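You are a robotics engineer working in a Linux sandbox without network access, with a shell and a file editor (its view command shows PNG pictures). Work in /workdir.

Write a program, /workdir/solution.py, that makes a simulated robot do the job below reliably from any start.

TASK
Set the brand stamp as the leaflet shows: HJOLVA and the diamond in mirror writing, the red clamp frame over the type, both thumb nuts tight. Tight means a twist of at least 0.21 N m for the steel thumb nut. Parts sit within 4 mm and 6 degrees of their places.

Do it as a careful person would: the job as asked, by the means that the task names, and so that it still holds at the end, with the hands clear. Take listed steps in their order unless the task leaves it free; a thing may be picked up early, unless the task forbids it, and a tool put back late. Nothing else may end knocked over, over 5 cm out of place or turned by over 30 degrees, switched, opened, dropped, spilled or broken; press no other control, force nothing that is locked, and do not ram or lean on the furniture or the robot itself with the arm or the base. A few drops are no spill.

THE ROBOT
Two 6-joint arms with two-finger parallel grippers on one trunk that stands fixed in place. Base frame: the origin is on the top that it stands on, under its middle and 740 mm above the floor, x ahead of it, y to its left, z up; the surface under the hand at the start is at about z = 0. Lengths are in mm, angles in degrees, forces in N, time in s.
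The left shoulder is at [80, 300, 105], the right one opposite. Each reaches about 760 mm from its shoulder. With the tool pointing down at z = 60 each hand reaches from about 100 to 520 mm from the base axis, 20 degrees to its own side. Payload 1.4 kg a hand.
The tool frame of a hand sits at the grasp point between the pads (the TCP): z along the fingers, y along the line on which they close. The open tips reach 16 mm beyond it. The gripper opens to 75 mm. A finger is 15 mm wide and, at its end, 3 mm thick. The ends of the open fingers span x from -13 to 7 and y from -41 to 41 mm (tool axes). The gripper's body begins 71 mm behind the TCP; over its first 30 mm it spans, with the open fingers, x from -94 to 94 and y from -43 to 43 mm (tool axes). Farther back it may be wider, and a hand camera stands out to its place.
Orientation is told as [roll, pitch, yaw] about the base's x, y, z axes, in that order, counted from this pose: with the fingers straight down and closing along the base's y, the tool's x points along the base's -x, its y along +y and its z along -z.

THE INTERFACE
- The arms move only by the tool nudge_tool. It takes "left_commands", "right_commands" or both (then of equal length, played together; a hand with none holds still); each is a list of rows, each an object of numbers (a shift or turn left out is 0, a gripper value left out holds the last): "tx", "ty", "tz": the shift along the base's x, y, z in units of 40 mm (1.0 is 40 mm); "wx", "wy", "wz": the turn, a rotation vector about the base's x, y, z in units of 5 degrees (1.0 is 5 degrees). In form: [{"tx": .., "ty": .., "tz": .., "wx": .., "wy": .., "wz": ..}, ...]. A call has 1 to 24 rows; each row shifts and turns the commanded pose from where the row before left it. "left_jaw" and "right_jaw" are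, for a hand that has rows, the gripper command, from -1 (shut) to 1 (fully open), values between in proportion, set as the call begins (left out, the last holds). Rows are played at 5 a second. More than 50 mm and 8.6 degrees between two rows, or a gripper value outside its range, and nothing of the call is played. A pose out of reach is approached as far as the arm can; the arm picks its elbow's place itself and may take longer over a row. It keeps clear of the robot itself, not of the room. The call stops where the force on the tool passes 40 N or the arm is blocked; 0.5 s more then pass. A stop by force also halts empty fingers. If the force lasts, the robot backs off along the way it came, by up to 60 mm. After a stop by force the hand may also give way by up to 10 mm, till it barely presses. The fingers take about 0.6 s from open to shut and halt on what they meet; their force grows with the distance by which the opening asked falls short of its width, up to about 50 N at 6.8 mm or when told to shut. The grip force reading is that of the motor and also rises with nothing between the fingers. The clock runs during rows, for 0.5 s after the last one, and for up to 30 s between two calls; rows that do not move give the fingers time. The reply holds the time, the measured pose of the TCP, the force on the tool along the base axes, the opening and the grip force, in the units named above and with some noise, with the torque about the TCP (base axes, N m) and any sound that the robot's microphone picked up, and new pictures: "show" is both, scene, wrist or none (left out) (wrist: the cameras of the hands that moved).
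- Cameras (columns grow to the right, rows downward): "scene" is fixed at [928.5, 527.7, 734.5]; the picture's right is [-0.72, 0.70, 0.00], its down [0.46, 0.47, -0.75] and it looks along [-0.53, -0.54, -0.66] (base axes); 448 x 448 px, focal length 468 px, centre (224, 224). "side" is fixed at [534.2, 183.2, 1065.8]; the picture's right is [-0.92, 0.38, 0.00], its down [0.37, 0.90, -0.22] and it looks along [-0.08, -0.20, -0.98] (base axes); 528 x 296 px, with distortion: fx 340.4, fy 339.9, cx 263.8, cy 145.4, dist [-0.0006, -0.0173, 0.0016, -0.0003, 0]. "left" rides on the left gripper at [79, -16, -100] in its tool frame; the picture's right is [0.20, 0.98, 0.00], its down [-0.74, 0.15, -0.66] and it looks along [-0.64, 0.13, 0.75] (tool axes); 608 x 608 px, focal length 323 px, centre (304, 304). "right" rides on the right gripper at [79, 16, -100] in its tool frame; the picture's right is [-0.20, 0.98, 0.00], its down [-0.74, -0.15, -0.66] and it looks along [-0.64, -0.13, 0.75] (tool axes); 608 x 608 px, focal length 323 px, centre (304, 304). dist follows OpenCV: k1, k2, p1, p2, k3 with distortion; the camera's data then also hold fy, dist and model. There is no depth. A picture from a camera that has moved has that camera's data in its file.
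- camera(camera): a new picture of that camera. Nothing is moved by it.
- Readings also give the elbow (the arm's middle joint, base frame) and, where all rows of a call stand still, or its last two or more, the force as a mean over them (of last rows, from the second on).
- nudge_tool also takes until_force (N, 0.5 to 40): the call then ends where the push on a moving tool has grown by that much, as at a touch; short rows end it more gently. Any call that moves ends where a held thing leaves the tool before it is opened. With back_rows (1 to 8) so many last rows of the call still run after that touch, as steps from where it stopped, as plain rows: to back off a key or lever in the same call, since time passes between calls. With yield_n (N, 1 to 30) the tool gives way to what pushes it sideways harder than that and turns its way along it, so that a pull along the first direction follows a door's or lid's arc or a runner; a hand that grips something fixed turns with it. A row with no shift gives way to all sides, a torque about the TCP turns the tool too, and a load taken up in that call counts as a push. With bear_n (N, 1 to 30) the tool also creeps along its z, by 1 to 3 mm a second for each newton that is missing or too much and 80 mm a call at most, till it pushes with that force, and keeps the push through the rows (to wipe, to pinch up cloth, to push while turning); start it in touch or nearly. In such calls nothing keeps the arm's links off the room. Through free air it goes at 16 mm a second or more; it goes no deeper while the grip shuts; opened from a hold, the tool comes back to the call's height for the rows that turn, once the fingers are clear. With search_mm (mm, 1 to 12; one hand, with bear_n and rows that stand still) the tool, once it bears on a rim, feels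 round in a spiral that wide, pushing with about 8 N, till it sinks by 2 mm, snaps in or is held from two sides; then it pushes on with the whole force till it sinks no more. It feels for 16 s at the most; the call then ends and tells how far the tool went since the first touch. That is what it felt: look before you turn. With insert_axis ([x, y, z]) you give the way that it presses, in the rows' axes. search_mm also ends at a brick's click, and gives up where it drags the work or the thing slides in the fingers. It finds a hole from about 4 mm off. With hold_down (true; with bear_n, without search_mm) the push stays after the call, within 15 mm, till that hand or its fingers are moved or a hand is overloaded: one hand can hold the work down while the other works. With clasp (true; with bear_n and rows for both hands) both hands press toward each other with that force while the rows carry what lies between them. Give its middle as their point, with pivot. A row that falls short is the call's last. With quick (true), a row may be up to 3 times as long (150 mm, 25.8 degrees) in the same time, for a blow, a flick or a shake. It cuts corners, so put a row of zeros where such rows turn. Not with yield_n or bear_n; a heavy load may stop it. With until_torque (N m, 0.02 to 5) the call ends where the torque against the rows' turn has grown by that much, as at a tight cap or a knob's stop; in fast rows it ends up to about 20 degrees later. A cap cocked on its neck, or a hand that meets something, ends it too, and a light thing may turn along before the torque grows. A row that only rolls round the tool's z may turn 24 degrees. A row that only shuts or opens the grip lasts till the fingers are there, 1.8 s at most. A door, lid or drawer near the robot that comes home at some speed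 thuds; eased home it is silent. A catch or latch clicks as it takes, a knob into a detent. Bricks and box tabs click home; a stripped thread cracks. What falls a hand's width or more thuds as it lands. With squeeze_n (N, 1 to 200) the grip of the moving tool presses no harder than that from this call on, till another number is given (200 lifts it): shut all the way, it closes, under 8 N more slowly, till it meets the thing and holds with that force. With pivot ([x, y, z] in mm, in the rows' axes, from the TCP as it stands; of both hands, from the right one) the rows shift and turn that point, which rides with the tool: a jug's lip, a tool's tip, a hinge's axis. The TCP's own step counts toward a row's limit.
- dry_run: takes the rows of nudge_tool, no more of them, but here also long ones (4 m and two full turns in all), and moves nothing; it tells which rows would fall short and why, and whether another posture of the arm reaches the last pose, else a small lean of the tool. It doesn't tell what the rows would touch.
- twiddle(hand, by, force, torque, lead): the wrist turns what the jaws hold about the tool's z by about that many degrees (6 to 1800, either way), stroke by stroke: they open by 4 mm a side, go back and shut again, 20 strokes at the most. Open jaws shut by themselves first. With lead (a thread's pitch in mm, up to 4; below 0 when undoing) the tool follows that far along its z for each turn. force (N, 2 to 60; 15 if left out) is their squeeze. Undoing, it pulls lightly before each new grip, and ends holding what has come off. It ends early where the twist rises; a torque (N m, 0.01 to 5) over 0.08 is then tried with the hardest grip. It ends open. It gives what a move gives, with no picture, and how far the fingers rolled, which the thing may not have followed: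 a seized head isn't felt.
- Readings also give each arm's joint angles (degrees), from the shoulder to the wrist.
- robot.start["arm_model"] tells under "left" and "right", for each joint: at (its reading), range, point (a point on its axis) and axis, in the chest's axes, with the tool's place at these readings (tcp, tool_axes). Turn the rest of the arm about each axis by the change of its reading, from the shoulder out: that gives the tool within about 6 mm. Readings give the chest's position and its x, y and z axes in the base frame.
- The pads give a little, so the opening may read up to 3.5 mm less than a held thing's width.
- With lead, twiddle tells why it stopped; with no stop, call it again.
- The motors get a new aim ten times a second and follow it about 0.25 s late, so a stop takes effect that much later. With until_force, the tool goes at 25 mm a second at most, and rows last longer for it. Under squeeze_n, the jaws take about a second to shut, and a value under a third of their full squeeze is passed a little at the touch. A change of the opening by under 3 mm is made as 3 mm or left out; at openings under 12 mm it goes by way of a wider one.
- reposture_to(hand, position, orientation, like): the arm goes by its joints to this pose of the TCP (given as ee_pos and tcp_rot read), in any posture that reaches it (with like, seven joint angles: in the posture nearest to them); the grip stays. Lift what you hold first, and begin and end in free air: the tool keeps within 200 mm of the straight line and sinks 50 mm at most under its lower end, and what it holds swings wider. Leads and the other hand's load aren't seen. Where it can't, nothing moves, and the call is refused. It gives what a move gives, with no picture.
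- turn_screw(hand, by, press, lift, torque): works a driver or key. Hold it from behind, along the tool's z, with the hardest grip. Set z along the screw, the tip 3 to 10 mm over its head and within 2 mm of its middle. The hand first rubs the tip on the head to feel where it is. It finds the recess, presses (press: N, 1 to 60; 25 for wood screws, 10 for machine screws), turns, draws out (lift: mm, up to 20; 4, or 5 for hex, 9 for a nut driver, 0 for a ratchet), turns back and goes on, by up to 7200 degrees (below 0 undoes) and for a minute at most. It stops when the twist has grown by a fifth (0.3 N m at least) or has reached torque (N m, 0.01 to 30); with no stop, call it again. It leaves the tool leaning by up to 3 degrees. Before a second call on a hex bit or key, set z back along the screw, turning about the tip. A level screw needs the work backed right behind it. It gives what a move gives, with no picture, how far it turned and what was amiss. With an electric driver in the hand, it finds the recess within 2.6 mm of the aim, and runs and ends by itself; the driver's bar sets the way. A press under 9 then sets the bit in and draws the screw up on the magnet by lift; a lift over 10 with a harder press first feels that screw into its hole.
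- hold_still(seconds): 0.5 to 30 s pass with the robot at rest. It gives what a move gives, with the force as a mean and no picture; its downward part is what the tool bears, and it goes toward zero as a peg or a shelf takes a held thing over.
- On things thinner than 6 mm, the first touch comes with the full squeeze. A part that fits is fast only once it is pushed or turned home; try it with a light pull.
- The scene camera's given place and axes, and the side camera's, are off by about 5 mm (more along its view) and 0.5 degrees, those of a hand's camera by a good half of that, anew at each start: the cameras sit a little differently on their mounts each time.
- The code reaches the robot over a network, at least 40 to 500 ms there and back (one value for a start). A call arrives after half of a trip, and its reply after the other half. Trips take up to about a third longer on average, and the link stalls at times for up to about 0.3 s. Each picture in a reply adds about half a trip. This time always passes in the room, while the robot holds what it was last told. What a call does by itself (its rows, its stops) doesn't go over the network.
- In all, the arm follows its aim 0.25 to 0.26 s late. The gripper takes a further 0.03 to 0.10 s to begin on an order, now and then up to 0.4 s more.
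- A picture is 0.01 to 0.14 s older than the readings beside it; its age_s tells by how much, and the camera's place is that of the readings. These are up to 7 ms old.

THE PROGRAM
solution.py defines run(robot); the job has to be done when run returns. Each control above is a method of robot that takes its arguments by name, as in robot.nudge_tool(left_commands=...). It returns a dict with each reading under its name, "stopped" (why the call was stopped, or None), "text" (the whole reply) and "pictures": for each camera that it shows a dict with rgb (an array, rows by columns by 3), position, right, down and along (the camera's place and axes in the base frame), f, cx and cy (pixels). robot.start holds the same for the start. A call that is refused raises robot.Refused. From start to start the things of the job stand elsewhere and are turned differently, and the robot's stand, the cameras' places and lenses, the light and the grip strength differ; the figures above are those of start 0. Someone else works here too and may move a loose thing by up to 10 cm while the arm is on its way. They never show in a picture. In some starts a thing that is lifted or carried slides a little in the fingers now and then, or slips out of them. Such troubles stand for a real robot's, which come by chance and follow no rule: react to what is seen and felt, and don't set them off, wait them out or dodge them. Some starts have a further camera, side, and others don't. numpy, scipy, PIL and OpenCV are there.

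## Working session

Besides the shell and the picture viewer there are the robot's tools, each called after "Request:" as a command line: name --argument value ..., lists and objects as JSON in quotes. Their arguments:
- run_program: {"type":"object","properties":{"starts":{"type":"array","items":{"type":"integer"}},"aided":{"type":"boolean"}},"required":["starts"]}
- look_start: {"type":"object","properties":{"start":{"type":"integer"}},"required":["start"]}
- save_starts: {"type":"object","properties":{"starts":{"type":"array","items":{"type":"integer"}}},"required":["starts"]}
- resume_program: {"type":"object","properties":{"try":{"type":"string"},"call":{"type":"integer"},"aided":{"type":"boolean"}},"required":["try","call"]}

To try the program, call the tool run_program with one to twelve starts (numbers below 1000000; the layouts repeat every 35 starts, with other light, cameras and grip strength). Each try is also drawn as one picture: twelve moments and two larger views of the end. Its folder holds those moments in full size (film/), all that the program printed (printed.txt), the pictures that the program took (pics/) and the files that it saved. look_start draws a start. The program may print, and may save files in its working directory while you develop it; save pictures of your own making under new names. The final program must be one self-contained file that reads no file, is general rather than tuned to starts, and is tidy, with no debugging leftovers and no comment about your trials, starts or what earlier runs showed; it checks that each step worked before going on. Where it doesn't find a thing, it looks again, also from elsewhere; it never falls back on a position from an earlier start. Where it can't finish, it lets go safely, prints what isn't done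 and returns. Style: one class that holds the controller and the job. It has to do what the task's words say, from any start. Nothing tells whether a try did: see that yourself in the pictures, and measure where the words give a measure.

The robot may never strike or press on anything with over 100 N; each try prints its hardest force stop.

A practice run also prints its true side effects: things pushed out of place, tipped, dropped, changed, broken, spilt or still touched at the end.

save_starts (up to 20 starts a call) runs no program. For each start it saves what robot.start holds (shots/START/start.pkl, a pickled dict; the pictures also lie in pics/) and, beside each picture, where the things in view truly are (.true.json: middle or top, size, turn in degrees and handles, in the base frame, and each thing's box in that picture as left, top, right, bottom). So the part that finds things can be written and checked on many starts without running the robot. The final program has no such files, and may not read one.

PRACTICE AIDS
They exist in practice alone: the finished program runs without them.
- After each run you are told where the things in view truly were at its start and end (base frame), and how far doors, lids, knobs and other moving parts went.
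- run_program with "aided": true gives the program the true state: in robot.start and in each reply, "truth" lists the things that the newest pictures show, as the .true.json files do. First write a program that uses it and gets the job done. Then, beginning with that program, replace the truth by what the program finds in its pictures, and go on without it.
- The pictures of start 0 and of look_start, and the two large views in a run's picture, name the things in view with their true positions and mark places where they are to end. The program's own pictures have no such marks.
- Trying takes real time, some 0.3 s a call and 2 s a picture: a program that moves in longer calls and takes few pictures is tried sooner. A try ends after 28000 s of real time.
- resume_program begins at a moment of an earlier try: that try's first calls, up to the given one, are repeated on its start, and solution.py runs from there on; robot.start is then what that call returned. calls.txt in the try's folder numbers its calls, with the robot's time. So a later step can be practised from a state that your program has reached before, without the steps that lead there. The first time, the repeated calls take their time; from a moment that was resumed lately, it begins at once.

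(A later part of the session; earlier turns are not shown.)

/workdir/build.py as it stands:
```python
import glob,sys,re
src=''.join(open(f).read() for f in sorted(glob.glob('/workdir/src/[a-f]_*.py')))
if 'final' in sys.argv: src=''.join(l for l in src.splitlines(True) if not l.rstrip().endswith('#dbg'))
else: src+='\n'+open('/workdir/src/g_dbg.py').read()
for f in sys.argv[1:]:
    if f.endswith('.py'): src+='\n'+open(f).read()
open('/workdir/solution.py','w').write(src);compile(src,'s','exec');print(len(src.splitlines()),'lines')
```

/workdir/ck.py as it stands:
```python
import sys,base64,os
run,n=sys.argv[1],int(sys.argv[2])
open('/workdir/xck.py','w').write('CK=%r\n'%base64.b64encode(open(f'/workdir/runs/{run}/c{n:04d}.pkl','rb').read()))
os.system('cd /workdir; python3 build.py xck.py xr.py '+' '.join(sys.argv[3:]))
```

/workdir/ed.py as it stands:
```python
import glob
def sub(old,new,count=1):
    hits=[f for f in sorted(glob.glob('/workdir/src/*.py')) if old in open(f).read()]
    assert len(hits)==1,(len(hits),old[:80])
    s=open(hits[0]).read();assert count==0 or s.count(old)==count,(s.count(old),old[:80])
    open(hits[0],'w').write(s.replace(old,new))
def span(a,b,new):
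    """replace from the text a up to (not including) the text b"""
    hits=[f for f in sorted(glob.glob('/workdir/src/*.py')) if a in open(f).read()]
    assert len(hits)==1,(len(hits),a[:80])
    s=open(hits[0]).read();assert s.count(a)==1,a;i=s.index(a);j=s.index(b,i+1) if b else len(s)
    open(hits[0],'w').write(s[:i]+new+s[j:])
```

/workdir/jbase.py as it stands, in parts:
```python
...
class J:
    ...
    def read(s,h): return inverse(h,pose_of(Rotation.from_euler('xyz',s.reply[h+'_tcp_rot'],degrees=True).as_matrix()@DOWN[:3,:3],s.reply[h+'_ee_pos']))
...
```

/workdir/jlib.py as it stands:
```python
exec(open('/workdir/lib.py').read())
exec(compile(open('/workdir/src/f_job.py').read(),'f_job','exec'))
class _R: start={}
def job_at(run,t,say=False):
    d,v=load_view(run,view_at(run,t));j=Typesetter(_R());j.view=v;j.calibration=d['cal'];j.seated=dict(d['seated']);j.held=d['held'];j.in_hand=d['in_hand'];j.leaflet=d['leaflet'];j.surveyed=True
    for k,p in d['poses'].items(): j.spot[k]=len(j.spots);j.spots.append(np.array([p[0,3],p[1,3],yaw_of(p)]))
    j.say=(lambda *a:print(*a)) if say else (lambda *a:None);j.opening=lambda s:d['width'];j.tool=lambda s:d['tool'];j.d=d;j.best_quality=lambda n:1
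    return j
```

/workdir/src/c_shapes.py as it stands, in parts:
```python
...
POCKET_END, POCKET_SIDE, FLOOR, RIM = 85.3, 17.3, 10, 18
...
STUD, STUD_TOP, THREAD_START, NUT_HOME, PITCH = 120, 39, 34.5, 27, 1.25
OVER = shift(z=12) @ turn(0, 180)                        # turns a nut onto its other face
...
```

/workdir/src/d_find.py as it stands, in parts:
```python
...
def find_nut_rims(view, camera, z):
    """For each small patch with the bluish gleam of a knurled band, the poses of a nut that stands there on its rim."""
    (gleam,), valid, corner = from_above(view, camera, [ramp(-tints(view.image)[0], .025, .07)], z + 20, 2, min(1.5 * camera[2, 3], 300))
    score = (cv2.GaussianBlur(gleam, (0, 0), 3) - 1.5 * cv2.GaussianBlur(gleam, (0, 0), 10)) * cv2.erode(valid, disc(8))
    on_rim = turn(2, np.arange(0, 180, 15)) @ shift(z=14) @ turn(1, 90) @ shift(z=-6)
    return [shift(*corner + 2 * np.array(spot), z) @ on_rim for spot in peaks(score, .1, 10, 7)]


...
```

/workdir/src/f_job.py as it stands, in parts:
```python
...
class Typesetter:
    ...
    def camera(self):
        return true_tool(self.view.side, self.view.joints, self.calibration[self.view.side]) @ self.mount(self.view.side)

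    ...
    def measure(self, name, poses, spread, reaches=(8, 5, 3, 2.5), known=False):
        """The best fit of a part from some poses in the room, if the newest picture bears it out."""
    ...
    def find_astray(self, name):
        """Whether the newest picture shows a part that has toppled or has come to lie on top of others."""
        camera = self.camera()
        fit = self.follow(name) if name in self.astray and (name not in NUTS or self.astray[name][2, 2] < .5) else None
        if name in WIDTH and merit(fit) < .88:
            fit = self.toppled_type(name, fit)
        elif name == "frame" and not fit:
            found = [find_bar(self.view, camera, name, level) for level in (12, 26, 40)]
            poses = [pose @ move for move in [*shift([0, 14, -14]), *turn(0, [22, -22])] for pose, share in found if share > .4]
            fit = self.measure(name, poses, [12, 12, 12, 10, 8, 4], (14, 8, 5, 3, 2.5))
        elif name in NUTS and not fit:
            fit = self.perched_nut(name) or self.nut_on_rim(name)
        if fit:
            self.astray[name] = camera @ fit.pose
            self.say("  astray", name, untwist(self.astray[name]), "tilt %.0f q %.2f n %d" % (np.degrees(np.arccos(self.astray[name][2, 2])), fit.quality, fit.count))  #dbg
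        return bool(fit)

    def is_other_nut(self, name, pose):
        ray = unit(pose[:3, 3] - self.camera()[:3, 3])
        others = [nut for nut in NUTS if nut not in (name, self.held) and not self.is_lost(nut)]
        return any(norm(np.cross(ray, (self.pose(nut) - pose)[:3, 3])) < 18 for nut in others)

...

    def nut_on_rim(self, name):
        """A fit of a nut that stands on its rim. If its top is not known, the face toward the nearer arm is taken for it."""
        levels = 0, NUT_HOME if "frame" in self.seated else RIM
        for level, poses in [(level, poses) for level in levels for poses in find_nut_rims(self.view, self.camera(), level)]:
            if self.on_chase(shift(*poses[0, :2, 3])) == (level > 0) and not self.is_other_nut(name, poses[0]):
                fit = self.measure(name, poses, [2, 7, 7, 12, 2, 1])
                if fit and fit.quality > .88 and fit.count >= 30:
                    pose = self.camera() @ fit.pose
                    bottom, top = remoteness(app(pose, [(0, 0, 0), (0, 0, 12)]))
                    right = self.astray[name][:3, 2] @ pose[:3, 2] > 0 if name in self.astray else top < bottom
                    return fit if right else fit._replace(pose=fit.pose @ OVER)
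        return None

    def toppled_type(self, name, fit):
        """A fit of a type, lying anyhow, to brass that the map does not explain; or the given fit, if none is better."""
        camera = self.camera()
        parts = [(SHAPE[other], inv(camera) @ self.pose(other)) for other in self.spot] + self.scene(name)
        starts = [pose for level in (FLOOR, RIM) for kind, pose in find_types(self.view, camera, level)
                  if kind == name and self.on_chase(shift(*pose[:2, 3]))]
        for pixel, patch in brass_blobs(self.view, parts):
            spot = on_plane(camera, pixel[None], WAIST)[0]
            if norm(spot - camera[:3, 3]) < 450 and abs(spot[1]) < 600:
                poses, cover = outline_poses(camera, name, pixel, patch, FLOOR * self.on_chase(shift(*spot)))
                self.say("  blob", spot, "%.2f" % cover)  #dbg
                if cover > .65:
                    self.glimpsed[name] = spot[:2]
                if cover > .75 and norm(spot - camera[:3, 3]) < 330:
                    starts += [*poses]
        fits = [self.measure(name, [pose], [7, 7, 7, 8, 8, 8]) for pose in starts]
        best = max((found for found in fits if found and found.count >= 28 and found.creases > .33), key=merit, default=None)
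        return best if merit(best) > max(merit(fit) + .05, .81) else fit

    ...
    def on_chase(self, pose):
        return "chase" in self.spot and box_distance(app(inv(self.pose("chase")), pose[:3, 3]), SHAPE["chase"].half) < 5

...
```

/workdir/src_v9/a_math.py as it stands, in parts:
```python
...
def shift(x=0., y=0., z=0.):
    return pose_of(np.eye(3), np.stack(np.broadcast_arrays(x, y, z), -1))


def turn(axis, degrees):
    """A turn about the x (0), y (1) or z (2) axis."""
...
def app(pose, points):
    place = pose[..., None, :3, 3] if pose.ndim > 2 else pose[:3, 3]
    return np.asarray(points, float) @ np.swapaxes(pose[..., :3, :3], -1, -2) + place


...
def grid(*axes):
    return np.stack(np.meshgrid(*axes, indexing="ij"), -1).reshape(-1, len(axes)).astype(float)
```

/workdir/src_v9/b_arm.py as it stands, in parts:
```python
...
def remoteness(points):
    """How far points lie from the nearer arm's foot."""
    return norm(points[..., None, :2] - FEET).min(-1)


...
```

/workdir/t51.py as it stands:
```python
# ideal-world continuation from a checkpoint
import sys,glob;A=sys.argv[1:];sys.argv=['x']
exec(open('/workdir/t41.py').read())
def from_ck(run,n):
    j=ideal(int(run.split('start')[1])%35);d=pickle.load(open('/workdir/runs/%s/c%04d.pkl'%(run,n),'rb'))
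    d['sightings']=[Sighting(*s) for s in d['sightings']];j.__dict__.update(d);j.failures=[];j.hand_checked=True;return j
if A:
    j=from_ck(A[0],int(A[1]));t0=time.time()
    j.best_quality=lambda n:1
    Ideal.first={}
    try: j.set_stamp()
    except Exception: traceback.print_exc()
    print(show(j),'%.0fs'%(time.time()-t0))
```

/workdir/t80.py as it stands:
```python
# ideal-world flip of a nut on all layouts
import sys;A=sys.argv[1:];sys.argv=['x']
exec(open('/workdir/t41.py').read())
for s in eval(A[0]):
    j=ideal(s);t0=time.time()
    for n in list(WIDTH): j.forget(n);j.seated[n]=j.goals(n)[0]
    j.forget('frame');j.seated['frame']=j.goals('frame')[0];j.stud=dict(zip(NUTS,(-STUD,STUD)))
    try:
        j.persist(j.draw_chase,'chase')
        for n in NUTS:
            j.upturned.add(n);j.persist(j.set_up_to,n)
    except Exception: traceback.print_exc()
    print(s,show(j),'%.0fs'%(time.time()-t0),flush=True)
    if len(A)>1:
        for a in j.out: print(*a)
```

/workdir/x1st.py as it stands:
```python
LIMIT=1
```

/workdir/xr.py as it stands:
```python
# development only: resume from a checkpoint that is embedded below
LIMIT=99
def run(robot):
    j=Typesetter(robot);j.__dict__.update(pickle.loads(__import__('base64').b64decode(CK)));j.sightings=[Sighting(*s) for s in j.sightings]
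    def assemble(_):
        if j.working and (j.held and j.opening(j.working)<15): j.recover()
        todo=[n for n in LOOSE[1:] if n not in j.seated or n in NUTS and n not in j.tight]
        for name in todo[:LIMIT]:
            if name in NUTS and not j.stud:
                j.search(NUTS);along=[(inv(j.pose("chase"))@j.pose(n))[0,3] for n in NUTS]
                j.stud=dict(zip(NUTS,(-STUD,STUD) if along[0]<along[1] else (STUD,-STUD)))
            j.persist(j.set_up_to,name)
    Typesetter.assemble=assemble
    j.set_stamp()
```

View /workdir/v/a.png

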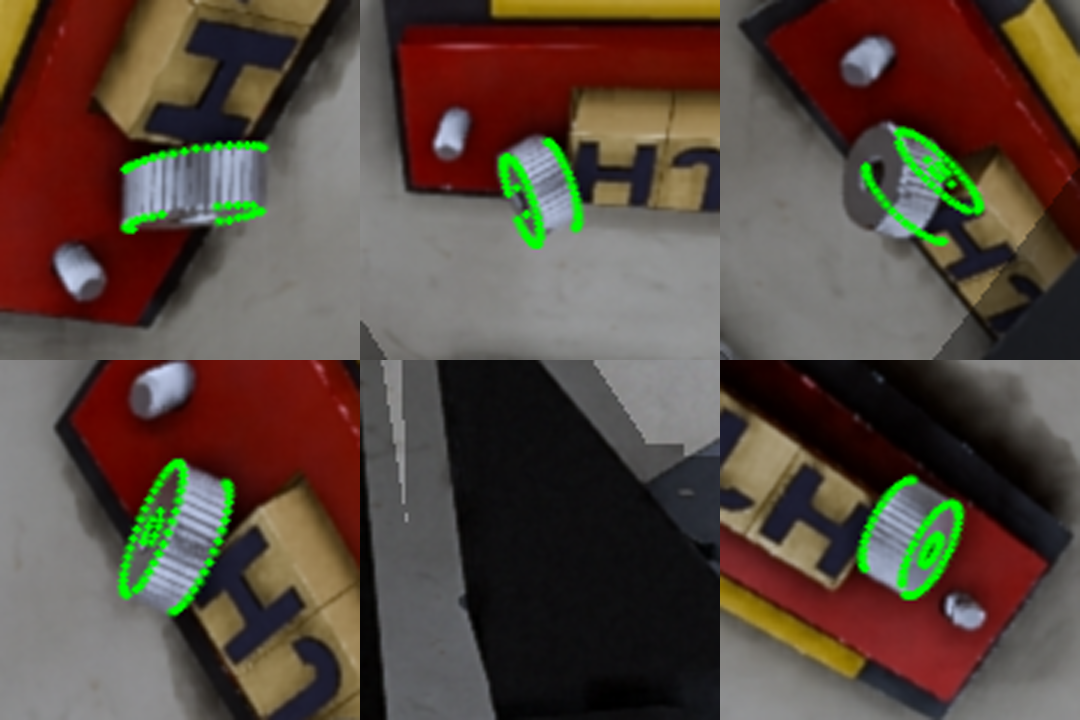

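```bash
cd /workdir; export OMP_NUM_THREADS=1 OPENBLAS_NUM_THREADS=1; cat > p28.py <<'E'
from ed import *
span('''    def nut_on_rim(self, name):''','''    def toppled_type(''','''    def nut_on_rim(self, name):
        """A fit of a nut that stands on its rim or leans on the stamp. Its top is taken to be the face that is easier to turn up."""
        levels = 0, NUT_HOME if "frame" in self.seated else RIM
        for level, poses in [(level, poses) for level in levels for poses in find_nut_rims(self.view, self.camera(), level)]:
            if self.on_chase(shift(*poses[0, :2, 3])) != (level > 0) or self.is_other_nut(name, poses[0]):
                continue
            fit = self.measure(name, poses, [7, 9, 9, 15, 15, 1] if level else [2, 7, 7, 12, 2, 1])
            if fit and fit.quality > (.93 if level else .88) and fit.count >= 30:
                pose = self.camera() @ fit.pose
                bottom, top = remoteness(app(pose, [(0, 0, 0), (0, 0, 12)]))
                right = self.astray[name][:3, 2] @ pose[:3, 2] > 0 if name in self.astray else top - bottom < 40 * pose[2, 2]
                return fit if right else fit._replace(pose=fit.pose @ OVER)
        return None

''')
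sub('''    on_rim = turn(2, np.arange(0, 180, 15)) @ shift(z=14) @ turn(1, 90) @ shift(z=-6)
''','''    yaw, tilt = grid(np.arange(0, 180, 15), (90, 65, 115) if z else [90]).T
    on_rim = turn(2, yaw) @ shift(z=14) @ turn(1, tilt) @ shift(z=-6)
''')
sub('self.astray[name][2, 2] < .5) else None','self.astray[name][2, 2] < .8) else None')
E
python3 p28.py; cat > t84.py <<'E'
exec(open('/workdir/jlib.py').read())
import time
np.set_printoptions(precision=1,suppress=True,linewidth=170)
for t in (1707,1715,1723,1730,1745,1752,1762,1773,1781,1792,1802,1812,1819,1834):
    j=job_at('038_start83',t,False);t0=time.time();r=j.find_astray('nut 2');print(t,r,r and (app(j.pose('nut 2'),[0,0,6]),j.pose('nut 2')[:3,2]*10),'%.1fs'%(time.time()-t0))
E
python3 t84.py; python3 build.py; python3 t51.py 038_start81 754 | tail -3 | cut -c1-400; python3 t80.py "[1,2,5]" | cut -c1-300;  python3 t41.py "[0,3,18,23,32]" | cut -c1-300
```

```text
1707 False False 2.1s
1715 False False 3.1s
1723 False False 2.2s
1730 True (array([365.5, -35.2,  38. ]), array([ 0.9, -7.8,  6.2])) 1.3s
1745 False False 0.9s
1752 False False 2.8s
1762 False False 1.1s
1773 False False 0.9s
1781 True (array([363.5, -35.2,  36.8]), array([ 0.3, -7.8,  6.3])) 1.2s
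1792 False False 1.5s
1802 False False 1.0s
1812 False False 1.5s
1819 False False 1.4s
1834 False False 1.3s
2473 lines
The stamp is set.
f:r(31.5)> f:r(5.6) n1:r(3.1) [r10 168] n2:l(5.9) [l10 176] 2s
1 n1:l(6.2)> n1:r(6.7)> n1:l(3.5) [l10 176] n2:l(5.8)> n2:r(6.5)> n2:r(3.0) [r10 176] 3s
2 n1:l(5.7)> n1:r(6.4)> n1:l(3.4) [l10 176] n2:l(4.8)> n2:r(6.4)> n2:r(3.0) [r10 176] 3s
5 n1:l(7.7)> n1:r(6.7)> n1:l(3.5) [l10 176] n2:l(4.9)> n2:r(6.3)> n2:r(3.2) [r20 144] 3s
The stamp is set.
0 
   DRAG 11.4 right [ 388.  -106.4    0.     0.     0.   -10. ] 20 ['diamond', 'H'] d:r(1.4)> 
   DRAG 9.4 right [ 388.  -106.4    0.     0.     0.   -10. ] 20 ['H'] H:r(1.0)> 
   DRAG 7.4 right [ 388.  -106.4    0.     0.     0.   -10. ] 20 [] d:r(3.7) A:l(9.6) V:l(11.0)> V:r(4.6) L:r(9.7)> L:r(3.9) O:l(14.2)> O:r(4.3) J:r(10.0)> J:r(5.2) H:r(4.8) f:r(5.2) n1:r(4.4) [r30 128] n2:r(6.9) [r10 176] 12s
The stamp is set.
3 
   DRAG 13.6 right [371.1 124.7   0.    0.    0.  -24.5] 38 ['frame', 'nut 1'] f:l(1.4)> 
   DRAG 11.6 right [371.1 124.7   0.    0.    0.  -24.5] 38 ['nut 1'] n1:l(1.9)> 
   DRAG 9.6 right [371.1 124.7   0.    0.    0.  -24.5] 38 [] d:l(4.3) A:r(8.5)> A:l(4.0) V:r(10.3)> V:l(4.2) L:l(5.4) O:r(9.8)> O:l(3.8) J:l(8.9)> J:l(3.8) H:r(9.5)> H:l(3.7) f:l(4.2) n1:l(2.9) [l10 176] n2:l(3.8) [l30 136] 13s
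The stamp is set.
18 d:r(4.4) A:r(9.3)> A:r(4.8) V:r(22.4)> V:r(4.0) L:l(7.3) O:r(7.1) J:r(9.7)> J:r(4.0) H:r(32.6)> H:r(4.5) f:r(5.6) n1:l(9.3) [r30 104] n2:r(3.4) [r10 176] 8s
The stamp is set.
23 d:r(4.7) A:l(11.2)> A:r(4.8) f:l(26.8) 
   RAKE V left [640.5 132.2   4.9   6.8  -1.5 154.9] [575.5  -7.3] 40> V:r(24.7)> V:r(4.3) L:r(8.8)> L:r(4.3) O:r(4.3) J:r(4.0) H:r(4.3) f:l(58.5)> f:l(33.3) 
   RAKE nut 1 left [678.7 -25.4   4.9   5.5  -2.8 124.9] [624.6 -63.3] 40> f:r(4.6) n1:r(9.7) [r38 88] n2:r(2.9) [r10 176] 21s
The stamp is set.
32 d:r(7.7) A:r(8.8)> A:r(4.4) V:l(10.1)> V:r(4.3) L:l(9.9)> L:r(4.1) f:l(31.3) 
   RAKE O left [712.7 106.9   4.9   5.9  -2.4 134.9] [588.2 -17.6] 40> O:r(8.4) J:r(4.6) H:r(12.2)> H:r(3.7) f:l(48.9) 
   RAKE nut 1 left [738.5 232.    4.9   6.3  -2.  144.9] [612.3  51.8] 40 
   RAKE nut 1 left [654.8  84.5   4.9   5.7  -2.6 129.9] [570.6  13.7] 40> f:r(4.9) n1:r(8.4) [r38 120] n2:r(5.8) [r10 176] 18s
```

```bash
cd /workdir; python3 ck.py 038_start81 742 x1st.py
```

```text
2492 lines
```

Request:
resume_program --try "038_start81" --call 742 --aided true

```text
start 81: the program ran to its end; ended at 1636 s after 135 calls; force stops 0; side effects: none; picture: runs/039_start81/film.png
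truly, at the start (base frame, mm): stamp chase middle [412.0, 20.0, 20.0], turned 81.0 degrees; diamond type middle [268.0, -130.0, 18.0], turned -153.0 degrees; letter a type middle [420.0, -251.0, 18.0], turned -48.0 degrees; letter v type middle [388.0, 377.0, 18.0], turned 148.0 degrees; letter l type middle [328.0, -228.0, 18.0], turned -140.0 degrees; letter o type middle [386.0, 252.0, 18.0], turned -37.0 degrees; letter j type middle [198.0, -81.0, 18.0], turned 153.0 degrees; letter h type middle [462.0, 270.0, 18.0], turned -6.0 degrees; clamp frame middle [273.0, 122.0, 5.0], turned -95.0 degrees; steel thumb nut middle [172.0, 323.0, 6.0], turned 74.0 degrees; steel thumb nut middle [157.0, 8.0, 6.0], turned 116.0 degrees; leaflet middle [614.0, 17.0, 133.0], turned -86.0 degrees; trial roll middle [690.0, -500.0, 49.0], turned -130.0 degrees
truly, at the end (base frame, mm): stamp chase middle [412.0, 20.0, 20.0], turned 81.0 degrees; diamond type middle [400.0, -55.0, 28.0], turned -99.0 degrees; letter a type middle [403.0, -32.0, 28.0], turned 81.0 degrees; letter v type middle [408.0, -5.0, 28.0], turned 81.0 degrees; letter l type middle [412.0, 19.0, 28.0], turned 81.0 degrees; letter o type middle [416.0, 43.0, 28.0], turned -99.0 degrees; letter j type middle [420.0, 67.0, 28.0], turned 81.0 degrees; letter h type middle [423.0, 89.0, 28.0], turned 81.0 degrees; clamp frame middle [411.0, 19.0, 23.0], turned 81.0 degrees; steel thumb nut middle [172.0, 323.0, 6.0], turned 74.0 degrees; steel thumb nut middle [157.0, 8.0, 6.0], turned 116.0 degrees
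Trying again: the frame does not go down.
Not done: the nut 1 is not set, the nut 2 is not set.
```

```bash
cd /workdir; grep -E "TROUBLE|PLAN|RELAY|astray|FIT|shut|in hand|SOUND" runs/039_start81/log.txt | cut -c1-160; python3 ck.py 038_start76 691 x1st.py
```

```text
1370 PLAN frame 32.9 right [ -3.8  20.3  18.9   0.  -20.    0. ] 0.0 37.4 False
1389   shut 12.5
1392 RELAY frame [250.   0.   0.   0.   0.  60.] 20
1396   in hand [-0.2  0.5 -0.3 -0.  -0.1  0.2] q 0.95 n 77 ray -0.0
1408 PLAN frame 8.6 left [ 3.8  0.  18.9  0.  20.   0. ] 0.0 75.0 True
1428   shut 53.6
1431 FIT frame
1436   in hand [-0.7  0.4 -1.1  2.  -1.1 -0.3] q 0.96 n 107 ray -0.0
1509 TROUBLE the frame does not go down
1512 RELAY frame [310. 150.   0.   0.   0.  60.] -21
1517   in hand [-0.  -0.  -1.2 -0.1 -0.1  0.1] q 1.00 n 43 ray 0.0
1550 PLAN frame 10.5 left [-51.9   0.   18.5 -15.7   0.  179.3] 0.0 75.0 True
1571   shut 53.6
1574 FIT frame
1585   in hand [-0.8 -0.3 -1.2 -1.4  0.7 -0.2] q 0.96 n 93 ray 0.0
2492 lines
```

Request:
resume_program --try "038_start76" --call 691 --aided true

```text
start 76: the program ran to its end; ended at 1637 s after 136 calls; force stops 0; side effects: none; picture: runs/040_start76/film.png
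truly, at the start (base frame, mm): stamp chase middle [380.0, 50.0, 20.0], turned -90.0 degrees; diamond type middle [266.0, -260.0, 18.0], turned -70.0 degrees; letter a type middle [434.0, -257.0, 18.0], turned 130.0 degrees; letter v type middle [295.0, 182.0, 18.0], turned 155.0 degrees; letter l type middle [332.0, -306.0, 18.0], turned -96.0 degrees; letter o type middle [292.0, 436.0, 18.0], turned 149.0 degrees; letter j type middle [429.0, -143.0, 18.0], turned 175.0 degrees; letter h type middle [494.0, 80.0, 18.0], turned -2.0 degrees; clamp frame middle [136.0, 90.0, 5.0], turned -92.0 degrees; steel thumb nut middle [482.0, 158.0, 6.0], turned -22.0 degrees; steel thumb nut middle [229.0, -32.0, 6.0], turned 117.0 degrees; leaflet middle [638.0, 63.0, 133.0], turned -93.0 degrees; trial roll middle [690.0, -500.0, 49.0], turned -130.0 degrees
truly, at the end (base frame, mm): stamp chase middle [380.0, 50.0, 20.0], turned -90.0 degrees; diamond type middle [380.0, 126.0, 28.0], turned -90.0 degrees; letter a type middle [380.0, 103.0, 28.0], turned -90.0 degrees; letter v type middle [380.0, 75.0, 28.0], turned -90.0 degrees; letter l type middle [380.0, 51.0, 28.0], turned -90.0 degrees; letter o type middle [380.0, 26.0, 28.0], turned -90.0 degrees; letter j type middle [380.0, 2.0, 28.0], turned -90.0 degrees; letter h type middle [380.0, -21.0, 28.0], turned -89.0 degrees; clamp frame middle [386.0, 35.0, 48.0], turned -92.0 degrees; steel thumb nut middle [482.0, 158.0, 6.0], turned -22.0 degrees; steel thumb nut middle [229.0, -32.0, 6.0], turned 117.0 degrees
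Trying again: the diamond does not sit right.
Giving up: the A and the J and the H cannot be found.
Not done: the diamond is not set, the A is not set, the V is not set, the L is not set, the O is not set, the J is not set, the H is not set, the frame is not set, the nut 1 is not set, the nut 2 is not set.
```

```bash
cd /workdir; grep -E "TROUBLE|PLAN|RELAY|astray|FIT|shut|in hand|SOUND" runs/040_start76/log.txt | cut -c1-160; python3 ck.py 038_start83 909 x1st.py
```

```text
1323 TROUBLE the diamond does not sit right
1359   astray diamond [366.5 122.7  30.1 144.9 -10.   35.7] tilt 139 q 0.95 n 37
1387   astray L [379.1  52.7  20.7   5.   -6.5 -90.2] tilt 7 q 0.80 n 44
1416   astray L [382.4  -9.6  39.6 177.6  -1.   -1.3] tilt 177 q 1.00 n 37
1451   astray V [374.8  60.6  26.9  -7.9   2.6 -89.1] tilt 7 q 0.91 n 56
1451   astray L [382.2 -12.1  41.8 177.3  -0.8   5.1] tilt 176 q 0.91 n 34
1451   astray O [376.8  26.6   7.6  -4.2   2.9 -90.4] tilt 5 q 0.79 n 52
1460   astray diamond [364.7 120.   31.7 143.5 -11.9  38.9] tilt 137 q 0.91 n 32
1478   astray diamond [366.6 122.   33.2 139.9 -14.   51.6] tilt 130 q 0.90 n 31
1485   astray L [382.6  -9.8  41.2 176.8  -3.1   4.7] tilt 176 q 0.94 n 18
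1532   astray V [383.8  81.    7.3   2.9 -19.9 -21.8] tilt 20 q 0.94 n 31
1548   astray O [377.7  27.4   9.3  -3.5   2.7 -90.3] tilt 4 q 0.95 n 19
1620   astray V [388.5  83.3   9.6   3.2 -24.2 -23.4] tilt 24 q 0.81 n 37
2492 lines
```

Request:
resume_program --try "038_start83" --call 909 --aided true

```text
start 83: the program ran to its end; ended at 2301 s after 314 calls; force stops 0; side effects: none; picture: runs/041_start83/film.png
truly, at the start (base frame, mm): stamp chase middle [366.0, 59.0, 20.0], turned -97.0 degrees; diamond type middle [313.0, -233.0, 18.0], turned -176.0 degrees; letter a type middle [448.0, -149.0, 18.0], turned -150.0 degrees; letter v type middle [181.0, 286.0, 18.0], turned 50.0 degrees; letter l type middle [173.0, -8.0, 18.0], turned 124.0 degrees; letter o type middle [423.0, 265.0, 18.0], turned -25.0 degrees; letter j type middle [364.0, -136.0, 18.0], turned -10.0 degrees; letter h type middle [370.0, 352.0, 18.0], turned -95.0 degrees; clamp frame middle [246.0, 47.0, 5.0], turned -89.0 degrees; steel thumb nut middle [321.0, 269.0, 6.0], turned -19.0 degrees; steel thumb nut middle [106.0, -82.0, 6.0], turned 164.0 degrees; leaflet middle [629.0, 107.0, 133.0], turned -98.0 degrees; trial roll middle [690.0, -500.0, 49.0], turned -130.0 degrees
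truly, at the end (base frame, mm): stamp chase middle [366.0, 59.0, 20.0], turned -97.0 degrees; diamond type middle [375.0, 134.0, 28.0], turned 83.0 degrees; letter a type middle [372.0, 111.0, 28.0], turned -97.0 degrees; letter v type middle [369.0, 84.0, 28.0], turned -97.0 degrees; letter l type middle [366.0, 60.0, 28.0], turned -97.0 degrees; letter o type middle [363.0, 35.0, 28.0], turned -97.0 degrees; letter j type middle [360.0, 11.0, 28.0], turned -97.0 degrees; letter h type middle [358.0, -11.0, 28.0], turned -97.0 degrees; clamp frame middle [365.0, 59.0, 23.0], turned -97.0 degrees; steel thumb nut middle [380.0, 178.0, 33.0], turned -78.0 degrees; steel thumb nut middle [352.0, -60.0, 33.0], turned -173.0 degrees; leaflet middle [629.0, 107.0, 133.0], turned -98.0 degrees
Trying again: the nut 2 is the wrong way up.
The stamp is set.
```

```bash
cd /workdir; grep -E "TROUBLE|PLAN|RELAY|astray|FIT|shut|in hand|SOUND|twist" runs/041_start83/log.txt | cut -c1-160
```

```text
1707   astray nut 2 [366.7 -31.2  34.9  39.3  38.  -74.5] tilt 51 q 0.97 n 30
1707 PLAN nut 2 2.6 right [ -8.4   0.   15.4 -62.2   0.  168.9] 0.0 52.0 False
1722   astray nut 2 [363.9 -27.   35.3  39.5  37.8 -74.6] tilt 51 q 0.96 n 55
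1726   astray nut 2 [364.5 -27.3  35.5  39.8  37.4 -74.8] tilt 50 q 0.96 n 48
1731   shut 26.7
1734 RELAY nut 2 [249.5  30.    1.1   0.    4.5   0. ] -36
1741   in hand [-0.   0.2  0.1 -0.   0.1 -0. ] q 1.00 n 30 ray 0.1
1757 PLAN nut 2 2.9 right [ -1.9  -3.3  18.9  10.5 -18.1  59.4] 0.0 52.0 True
1779   shut 26.9
1782 FIT nut 2
1786   in hand [ 0.6  1.8  1.6  0.7 -0.2 -0. ] q 1.00 n 43 ray 6.7
1821 TROUBLE the nut 2 is the wrong way up
1823 RELAY nut 2 [280.  90.   0.   0.   0. -30.] 19
1827   in hand [-0.  -0.1 -0.2 -1.   0.8 -0. ] q 1.00 n 35 ray 0.2
1843 PLAN nut 2 4.8 right [ -1.4  -7.7  17.8  31.3 -37.3  75.6] 0.0 52.0 True
1860   shut 26.9
1863 RELAY nut 2 [ 253.8  -64.5   15.7   52.4 -112.3 -102.2] -36
1871   in hand [ 0.1 -1.2  0.  -0.4 -0.7 -0. ] q 1.00 n 31 ray 0.4
1888   astray nut 2 [ 252.9  -69.7   10.6   48.7 -104.8 -109.6] tilt 91 q 0.91 n 43
1888 PLAN nut 2 6.7 left [ -2.1  11.7  13.6 -40.   33.5  94. ] 0.0 52.0 False
1898   astray nut 2 [ 256.2  -73.4   11.6   49.6 -102.5 -109.2] tilt 90 q 0.98 n 54
1902   astray nut 2 [ 256.7  -72.9   12.6   50.6 -101.4 -108.4] tilt 90 q 0.96 n 55
1910   shut 26.9
1914 RELAY nut 2 [249.   29.8   2.4   6.4   9.2  89.7] -36
1922   in hand [-0.9  1.   0.3 -0.1 -0.   0. ] q 0.97 n 39 ray -0.0
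1938 PLAN nut 2 3.9 right [ -3.5   1.3  18.9  -3.5 -19.8 -19.8] 0.0 52.0 True
1969   shut 26.9
1972 FIT nut 2
1977   in hand [ 0.1  0.2 -0.1 -0.   0.4  0. ] q 0.88 n 34 ray 0.0
2268   twist 10.5 0.28 (0.05)
2269   twist 11.3 0.28 (0.05)
2270   twist 12.2 0.27 (0.05)
2271   twist 13.1 0.27 (0.05)
2273   twist 14.0 0.28 (0.05)
2274   twist 14.8 0.37 (0.05)
2275   twist 15.4 0.34 (0.05)
2276   twist 16.0 0.39 (0.05)
2278   twist 16.6 0.40 (0.05)
2279   twist 17.2 0.38 (0.05)
2280   twist 17.8 0.42 (0.05)
2281   twist 18.4 0.37 (0.05)
2283   twist 19.0 0.42 (0.05)
2284   twist 19.6 0.42 (0.05)
2285   twist 20.2 0.40 (0.05)
2286   twist 20.8 0.42 (0.05)
2288   twist 21.4 0.48 (0.05)
```

```bash
cd /workdir && ls && wc -l src/*.py && ls runs | tail -20
```

```text
all.pkl
base.py
build.py
cams.pkl
cand0.pkl
cand1.pkl
chasefits.pkl
ck.py
crop.py
data.py
e1.py
e2.py
e3.py
e4.py
e5.py
e6.py
e7.py
e8.py
ed.py
fit.py
hand.pkl
jbase.py
jlib.py
kin.py
lib.py
m.py
mont.py
o1.txt
o2.txt
oa.txt
ob.txt
p1.py
p10.py
p11.py
p12.py
p13.py
p14.py
p15.py
p16.py
p17.py
p18.py
p19.py
p2.py
p20.py
p21.py
p22.py
p23.py
p24.py
p25.py
p26.py
p27.py
p28.py
p3.py
p4.py
p5.py
p6.py
p7.py
p8.py
p9.py
pics
pl.py
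prep.py
prep2.py
runs
s.py
shots
solution.py
src
src_v1
src_v2
src_v3
src_v4
src_v5
src_v6
src_v7
src_v8
src_v9
start0
t1.py
t10.py
t11.py
t12.py
t13.py
t14.py
t15.py
t16.py
t16b.py
t2.py
t20.py
t21.py
t22.py
t23.py
t24.py
t25.py
t26.py
t3.py
t30.py
t31.py
t32.py
t33.py
t34.py
t35.py
t36.py
t37.py
t38.py
t39.py
t4.py
t40.py
t41.py
t42.py
t43.py
t44.py
t45.py
t46.py
t47.py
t48.py
t49.py
t5.py
t50.py
t51.py
t52.py
t53.py
t54.py
t55.py
t56.py
t57.py
t58.py
t59.py
t6.py
t60.py
t61.py
t62.py
t63.py
t64.py
t65.py
t66.py
t67.py
t68.py
t7.py
t70.py
t71.py
t72.py
t73.py
t74.py
t75.py
t76.py
t77.py
t78.py
t79.py
t8.py
t80.py
t81.py
t81o.py
t82.py
t83.py
t84.py
t9.py
tab.py
types.pkl
v
vis.py
x1.py
x1st.py
x2.py
x3.py
x4.py
x6.py
xck.py
xr.py
    76 src/a_math.py
   104 src/b_arm.py
   265 src/c_shapes.py
   328 src/d_find.py
   269 src/e_room.py
  1393 src/f_job.py
    37 src/g_dbg.py
  2472 total
036_start66
036_start69
036_start70
036_start71
036_start72
036_start73
036_start74
036_start75
037_start75
038_start76
038_start77
038_start78
038_start79
038_start80
038_start81
038_start82
038_start83
039_start81
040_start76
041_start83
```

```bash
cd /workdir && tail -60 runs/040_start76/log.txt | cut -c1-260
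```

```text
1492   blob [371.7  66.   21. ] 0.97
1492   no V q 0.63 n 35 [1.  0.8]
1492   no V q 0.76 n 17 [1.  0.7]
1492   no V q 0.62 n 21 [1.  0.7]
1492   no V q 0.86 n 28 [1.  0.7]
1492   no V q 0.86 n 21 [1.  0.7]
1492   no L q 0.81 n 16 [1.  0.5]
1492   blob [369.7 -14.2  21. ] 0.96
1492   no L q 0.63 n 30 [0.9 0.7]
1492   no L q 0.67 n 27 [0.9 0.7]
1492   no L q 0.62 n 88 [1.  0.8]
1492   no L q 0.60 n 78 [1.  0.6]
1492   no O q 0.66 n 44 [0.9 0.7]
1492   blob [370.   26.8  21. ] 0.98
1492   no O q 0.63 n 71 [1.  0.7]
1492   no O q 0.64 n 70 [1.  0.7]
1508 look left
1508   no chase q 0.80 n 89 [0.5 0.5]
1508   saw nut 1 q 0.88 n 52 s 2 
1524 look right
1524   no chase q 0.80 n 129 [0.6 0.1]
1524   saw nut 2 q 1.00 n 52 s 1 
1524   saw nut 1 q 1.00 n 52 s 1 
1524   no V q 1.00 n 11 [0.1 1. ]
1532 look right
1532   no chase q 0.77 n 141 [0.1 0.6]
1532   saw nut 2 q 0.96 n 52 s 6 
1532   no diamond q 0.74 n 23 [0.8 0.5]
1532   blob [367.1 113.   21. ] 0.53
1532   blob [364.5  78.8  21. ] 0.82
1532   no V q 1.00 n 16 [0.2 0.7]
1532   no V q 1.00 n 16 [0.2 0.7]
1532   astray V [383.8  81.    7.3   2.9 -19.9 -21.8] tilt 20 q 0.94 n 31
1540 look right
1548 look right
1548   no chase q 0.68 n 91 [0.4 0.3]
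1548   saw frame q 1.00 n 41 s 142 [398.9  63.8   0.1  -0.1   0.1  87.5]
1548   no L q 0.83 n 12 [0.9 0.5]
1548   astray O [377.7  27.4   9.3  -3.5   2.7 -90.3] tilt 4 q 0.95 n 19
1561 look left
1570 look left
1570   saw nut 1 q 1.00 n 53 s 4 
1580 look left
1580   saw nut 2 q 0.98 n 52 s 12 
1589 look left
1603 look right
1610 look right
1610   no chase q 0.65 n 57 [0.1 0.8]
1620 look left
1620   no chase q 0.74 n 90 [0.5 0.7]
1620   no frame q 1.00 n 34 [0.2 1. ]
1620   saw nut 1 q 0.96 n 51 s 2 
1620   no diamond q 1.00 n 11 [1.  0.7]
1620   astray V [388.5  83.3   9.6   3.2 -24.2 -23.4] tilt 24 q 0.81 n 37
1628 look left
1628 CHECKPOINT 132 None
1636 MAP {'nut 1': [481.6, 157.8, -0.1], 'chase': [379.7, 49.9, -90.0], 'nut 2': [228.0, -32.1, 3.7], 'frame': [407.2, 39.8, 87.0]}
1636 CAL left [0.21, 0.1, -0.19, 1.25, -1.14, -2.24, 5.93, 3.73, -0.88, 0.04, -0.45, 0.94, 1.65, -0.92, 0.2, -0.13, -0.15]
1636 CAL right [-0.37, 0.31, 0.34, -2.14, 1.2, 1.92, -5.65, -2.79, 3.57, -0.04, -0.66, -2.84, 1.0, -1.35, -0.1, 0.06, 0.13]
1636 SD [0.13, 0.07, 0.06, 0.05, 0.03, 0.2, 0.98, 1.03, 0.29, 0.04, 0.05, 0.43, 0.17, 0.13, 0.02, 0.13, 0.15, 0.13, 0.1, 0.09, 0.08, 0.03, 0.2, 0.99, 1.05, 0.44, 0.06, 0.05, 0.44, 0.23, 0.16, 0.03, 0.13, 0.15]
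```

```bash
cd /workdir && grep -v "  no \|  blob" runs/040_start76/log.txt | head -120 | cut -c1-220; cat xr.py
```

```text
1278 CHECKPOINT 2 frame
1282 look left
1282   saw frame q 0.97 n 63 s inf [413.3  34.3  -3.    0.8   0.9  86.6]
1282   saw nut 2 q 1.00 n 53 s 1 
1288 look left
1288   saw frame q 0.99 n 77 s 38 
1288   saw nut 1 q 0.96 n 52 s 2 
1294 look left
1294   saw chase q 0.82 n 306 s 2 
1294   saw nut 1 q 0.92 n 53 s 2 
1297 look left
1297   saw chase q 0.82 n 306 s 2 
1297   saw nut 1 q 0.87 n 52 s 5 
1304 look left
1304   saw frame q 0.90 n 70 s 311 [417.1  57.3  -1.8   3.    1.4  87.5]
1304   saw nut 1 q 0.98 n 52 s 1 
1304   chase [-0.2  0.5 -0. ] 0.01 168
1304   seat O [ 0.1 -0.2  0.9  1.4 -0.2 -0.2] ray -0.9
1310 look left
1310   chase [0. 0. 0.] 0.00 None
1310   seat V [ 0.1  2.4  0.3  3.9  0.1 -0.4] ray -0.6
1310   chase [0. 0. 0.] 0.00 None
1310   seat L [ 1.6  4.1  1.3  0.  -1.3 -1. ] ray -1.8
1316 look left
1323 look left
1323   saw frame q 0.99 n 77 s 3 
1323   saw nut 1 q 0.94 n 52 s 0 
1323   chase [0. 0. 0.] 0.00 None
1323   seat L [-0.2 -0.4  0.8  0.4  0.3 -0.8] ray -0.9
1323 TROUBLE the diamond does not sit right
1323 CHECKPOINT 24 frame
1331 look left
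1345 look left
1345   saw chase q 0.87 n 244 s 28 
1359 look left
1359   saw frame q 0.89 n 80 s 409 [420.8  68.   -3.7   3.1   1.8  87.1]
1359   saw nut 1 q 0.94 n 52 s 0 
1359   astray diamond [366.5 122.7  30.1 144.9 -10.   35.7] tilt 139 q 0.95 n 37
1370 look left
1370   saw frame q 0.80 n 284 s 845 [388.   33.4  34.7  11.7  10.   87.1]
1379 look left
1387 look left
1387   saw frame q 1.00 n 49 s 71 [404.1  40.1  -2.4  -0.1   0.2  87.2]
1387   astray L [379.1  52.7  20.7   5.   -6.5 -90.2] tilt 7 q 0.80 n 44
1400 look left
1400   saw nut 1 q 1.00 n 52 s 1 
1400   saw nut 2 q 1.00 n 52 s 2 
1406 look left
1406   saw nut 2 q 1.00 n 52 s 4 
1416 look left
1416   saw nut 2 q 1.00 n 52 s 10 
1416   astray L [382.4  -9.6  39.6 177.6  -1.   -1.3] tilt 177 q 1.00 n 37
1430 look left
1430   saw frame q 0.92 n 51 s 63 
1430   saw nut 1 q 0.90 n 51 s 1 
1437 look left
1437   saw nut 1 q 0.96 n 52 s 4 
1451 look right
1451   saw nut 1 q 0.87 n 52 s 2 
1451   astray V [374.8  60.6  26.9  -7.9   2.6 -89.1] tilt 7 q 0.91 n 56
1451   astray L [382.2 -12.1  41.8 177.3  -0.8   5.1] tilt 176 q 0.91 n 34
1451   astray O [376.8  26.6   7.6  -4.2   2.9 -90.4] tilt 5 q 0.79 n 52
1460 look right
1460   saw frame q 0.81 n 62 s 156 [418.3  31.8  -2.3   3.4  -1.9  89.1]
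1460   astray diamond [364.7 120.   31.7 143.5 -11.9  38.9] tilt 137 q 0.91 n 32
1470 look right
1470   saw frame q 0.93 n 60 s 14 
1470   saw nut 1 q 1.00 n 52 s 1 
1478 look right
1478   saw chase q 0.93 n 128 s 5 
1478   saw nut 2 q 0.98 n 52 s 1 
1478   astray diamond [366.6 122.   33.2 139.9 -14.   51.6] tilt 130 q 0.90 n 31
1485 look right
1485   saw frame q 1.00 n 80 s 372 [404.8  56.4   4.    0.8  -0.9  87.6]
1485   saw nut 1 q 0.96 n 53 s 3 
1485   astray L [382.6  -9.8  41.2 176.8  -3.1   4.7] tilt 176 q 0.94 n 18
1492 look right
1492   saw nut 1 q 0.98 n 52 s 3 
1508 look left
1508   saw nut 1 q 0.88 n 52 s 2 
1524 look right
1524   saw nut 2 q 1.00 n 52 s 1 
1524   saw nut 1 q 1.00 n 52 s 1 
1532 look right
1532   saw nut 2 q 0.96 n 52 s 6 
1532   astray V [383.8  81.    7.3   2.9 -19.9 -21.8] tilt 20 q 0.94 n 31
1540 look right
1548 look right
1548   saw frame q 1.00 n 41 s 142 [398.9  63.8   0.1  -0.1   0.1  87.5]
1548   astray O [377.7  27.4   9.3  -3.5   2.7 -90.3] tilt 4 q 0.95 n 19
1561 look left
1570 look left
1570   saw nut 1 q 1.00 n 53 s 4 
1580 look left
1580   saw nut 2 q 0.98 n 52 s 12 
1589 look left
1603 look right
1610 look right
1620 look left
1620   saw nut 1 q 0.96 n 51 s 2 
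1620   astray V [388.5  83.3   9.6   3.2 -24.2 -23.4] tilt 24 q 0.81 n 37
1628 look left
1628 CHECKPOINT 132 None
1636 MAP {'nut 1': [481.6, 157.8, -0.1], 'chase': [379.7, 49.9, -90.0], 'nut 2': [228.0, -32.1, 3.7], 'frame': [407.2, 39.8, 87.0]}
1636 CAL left [0.21, 0.1, -0.19, 1.25, -1.14, -2.24, 5.93, 3.73, -0.88, 0.04, -0.45, 0.94, 1.65, -0.92, 0.2, -0.13, -0.15]
1636 CAL right [-0.37, 0.31, 0.34, -2.14, 1.2, 1.92, -5.65, -2.79, 3.57, -0.04, -0.66, -2.84, 1.0, -1.35, -0.1, 0.06, 0.13]
1636 SD [0.13, 0.07, 0.06, 0.05, 0.03, 0.2, 0.98, 1.03, 0.29, 0.04, 0.05, 0.43, 0.17, 0.13, 0.02, 0.13, 0.15, 0.13, 0.1, 0.09, 0.08, 0.03, 0.2, 0.99, 1.05, 0.44, 0.06, 0.05, 0.44, 0.23, 0.16, 0.03, 0.13, 0.15]
# development only: resume from a checkpoint that is embedded below
LIMIT=99
def run(robot):
    j=Typesetter(robot);j.__dict__.update(pickle.loads(__import__('base64').b64decode(CK)));j.sightings=[Sighting(*s) for s in j.sightings]
    def assemble(_):
        if j.working and (j.held and j.opening(j.working)<15): j.recover()
        todo=[n for n in LOOSE[1:] if n not in j.seated or n in NUTS and n not in j.tight]
        for name in todo[:LIMIT]:
            if name in NUTS and not j.stud:
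                j.search(NUTS);along=[(inv(j.pose("chase"))@j.pose(n))[0,3] for n in NUTS]
                j.stud=dict(zip(NUTS,(-STUD,STUD) if along[0]<along[1] else (STUD,-STUD)))
            j.persist(j.set_up_to,name)
    Typesetter.assemble=assemble
    j.set_stamp()
```

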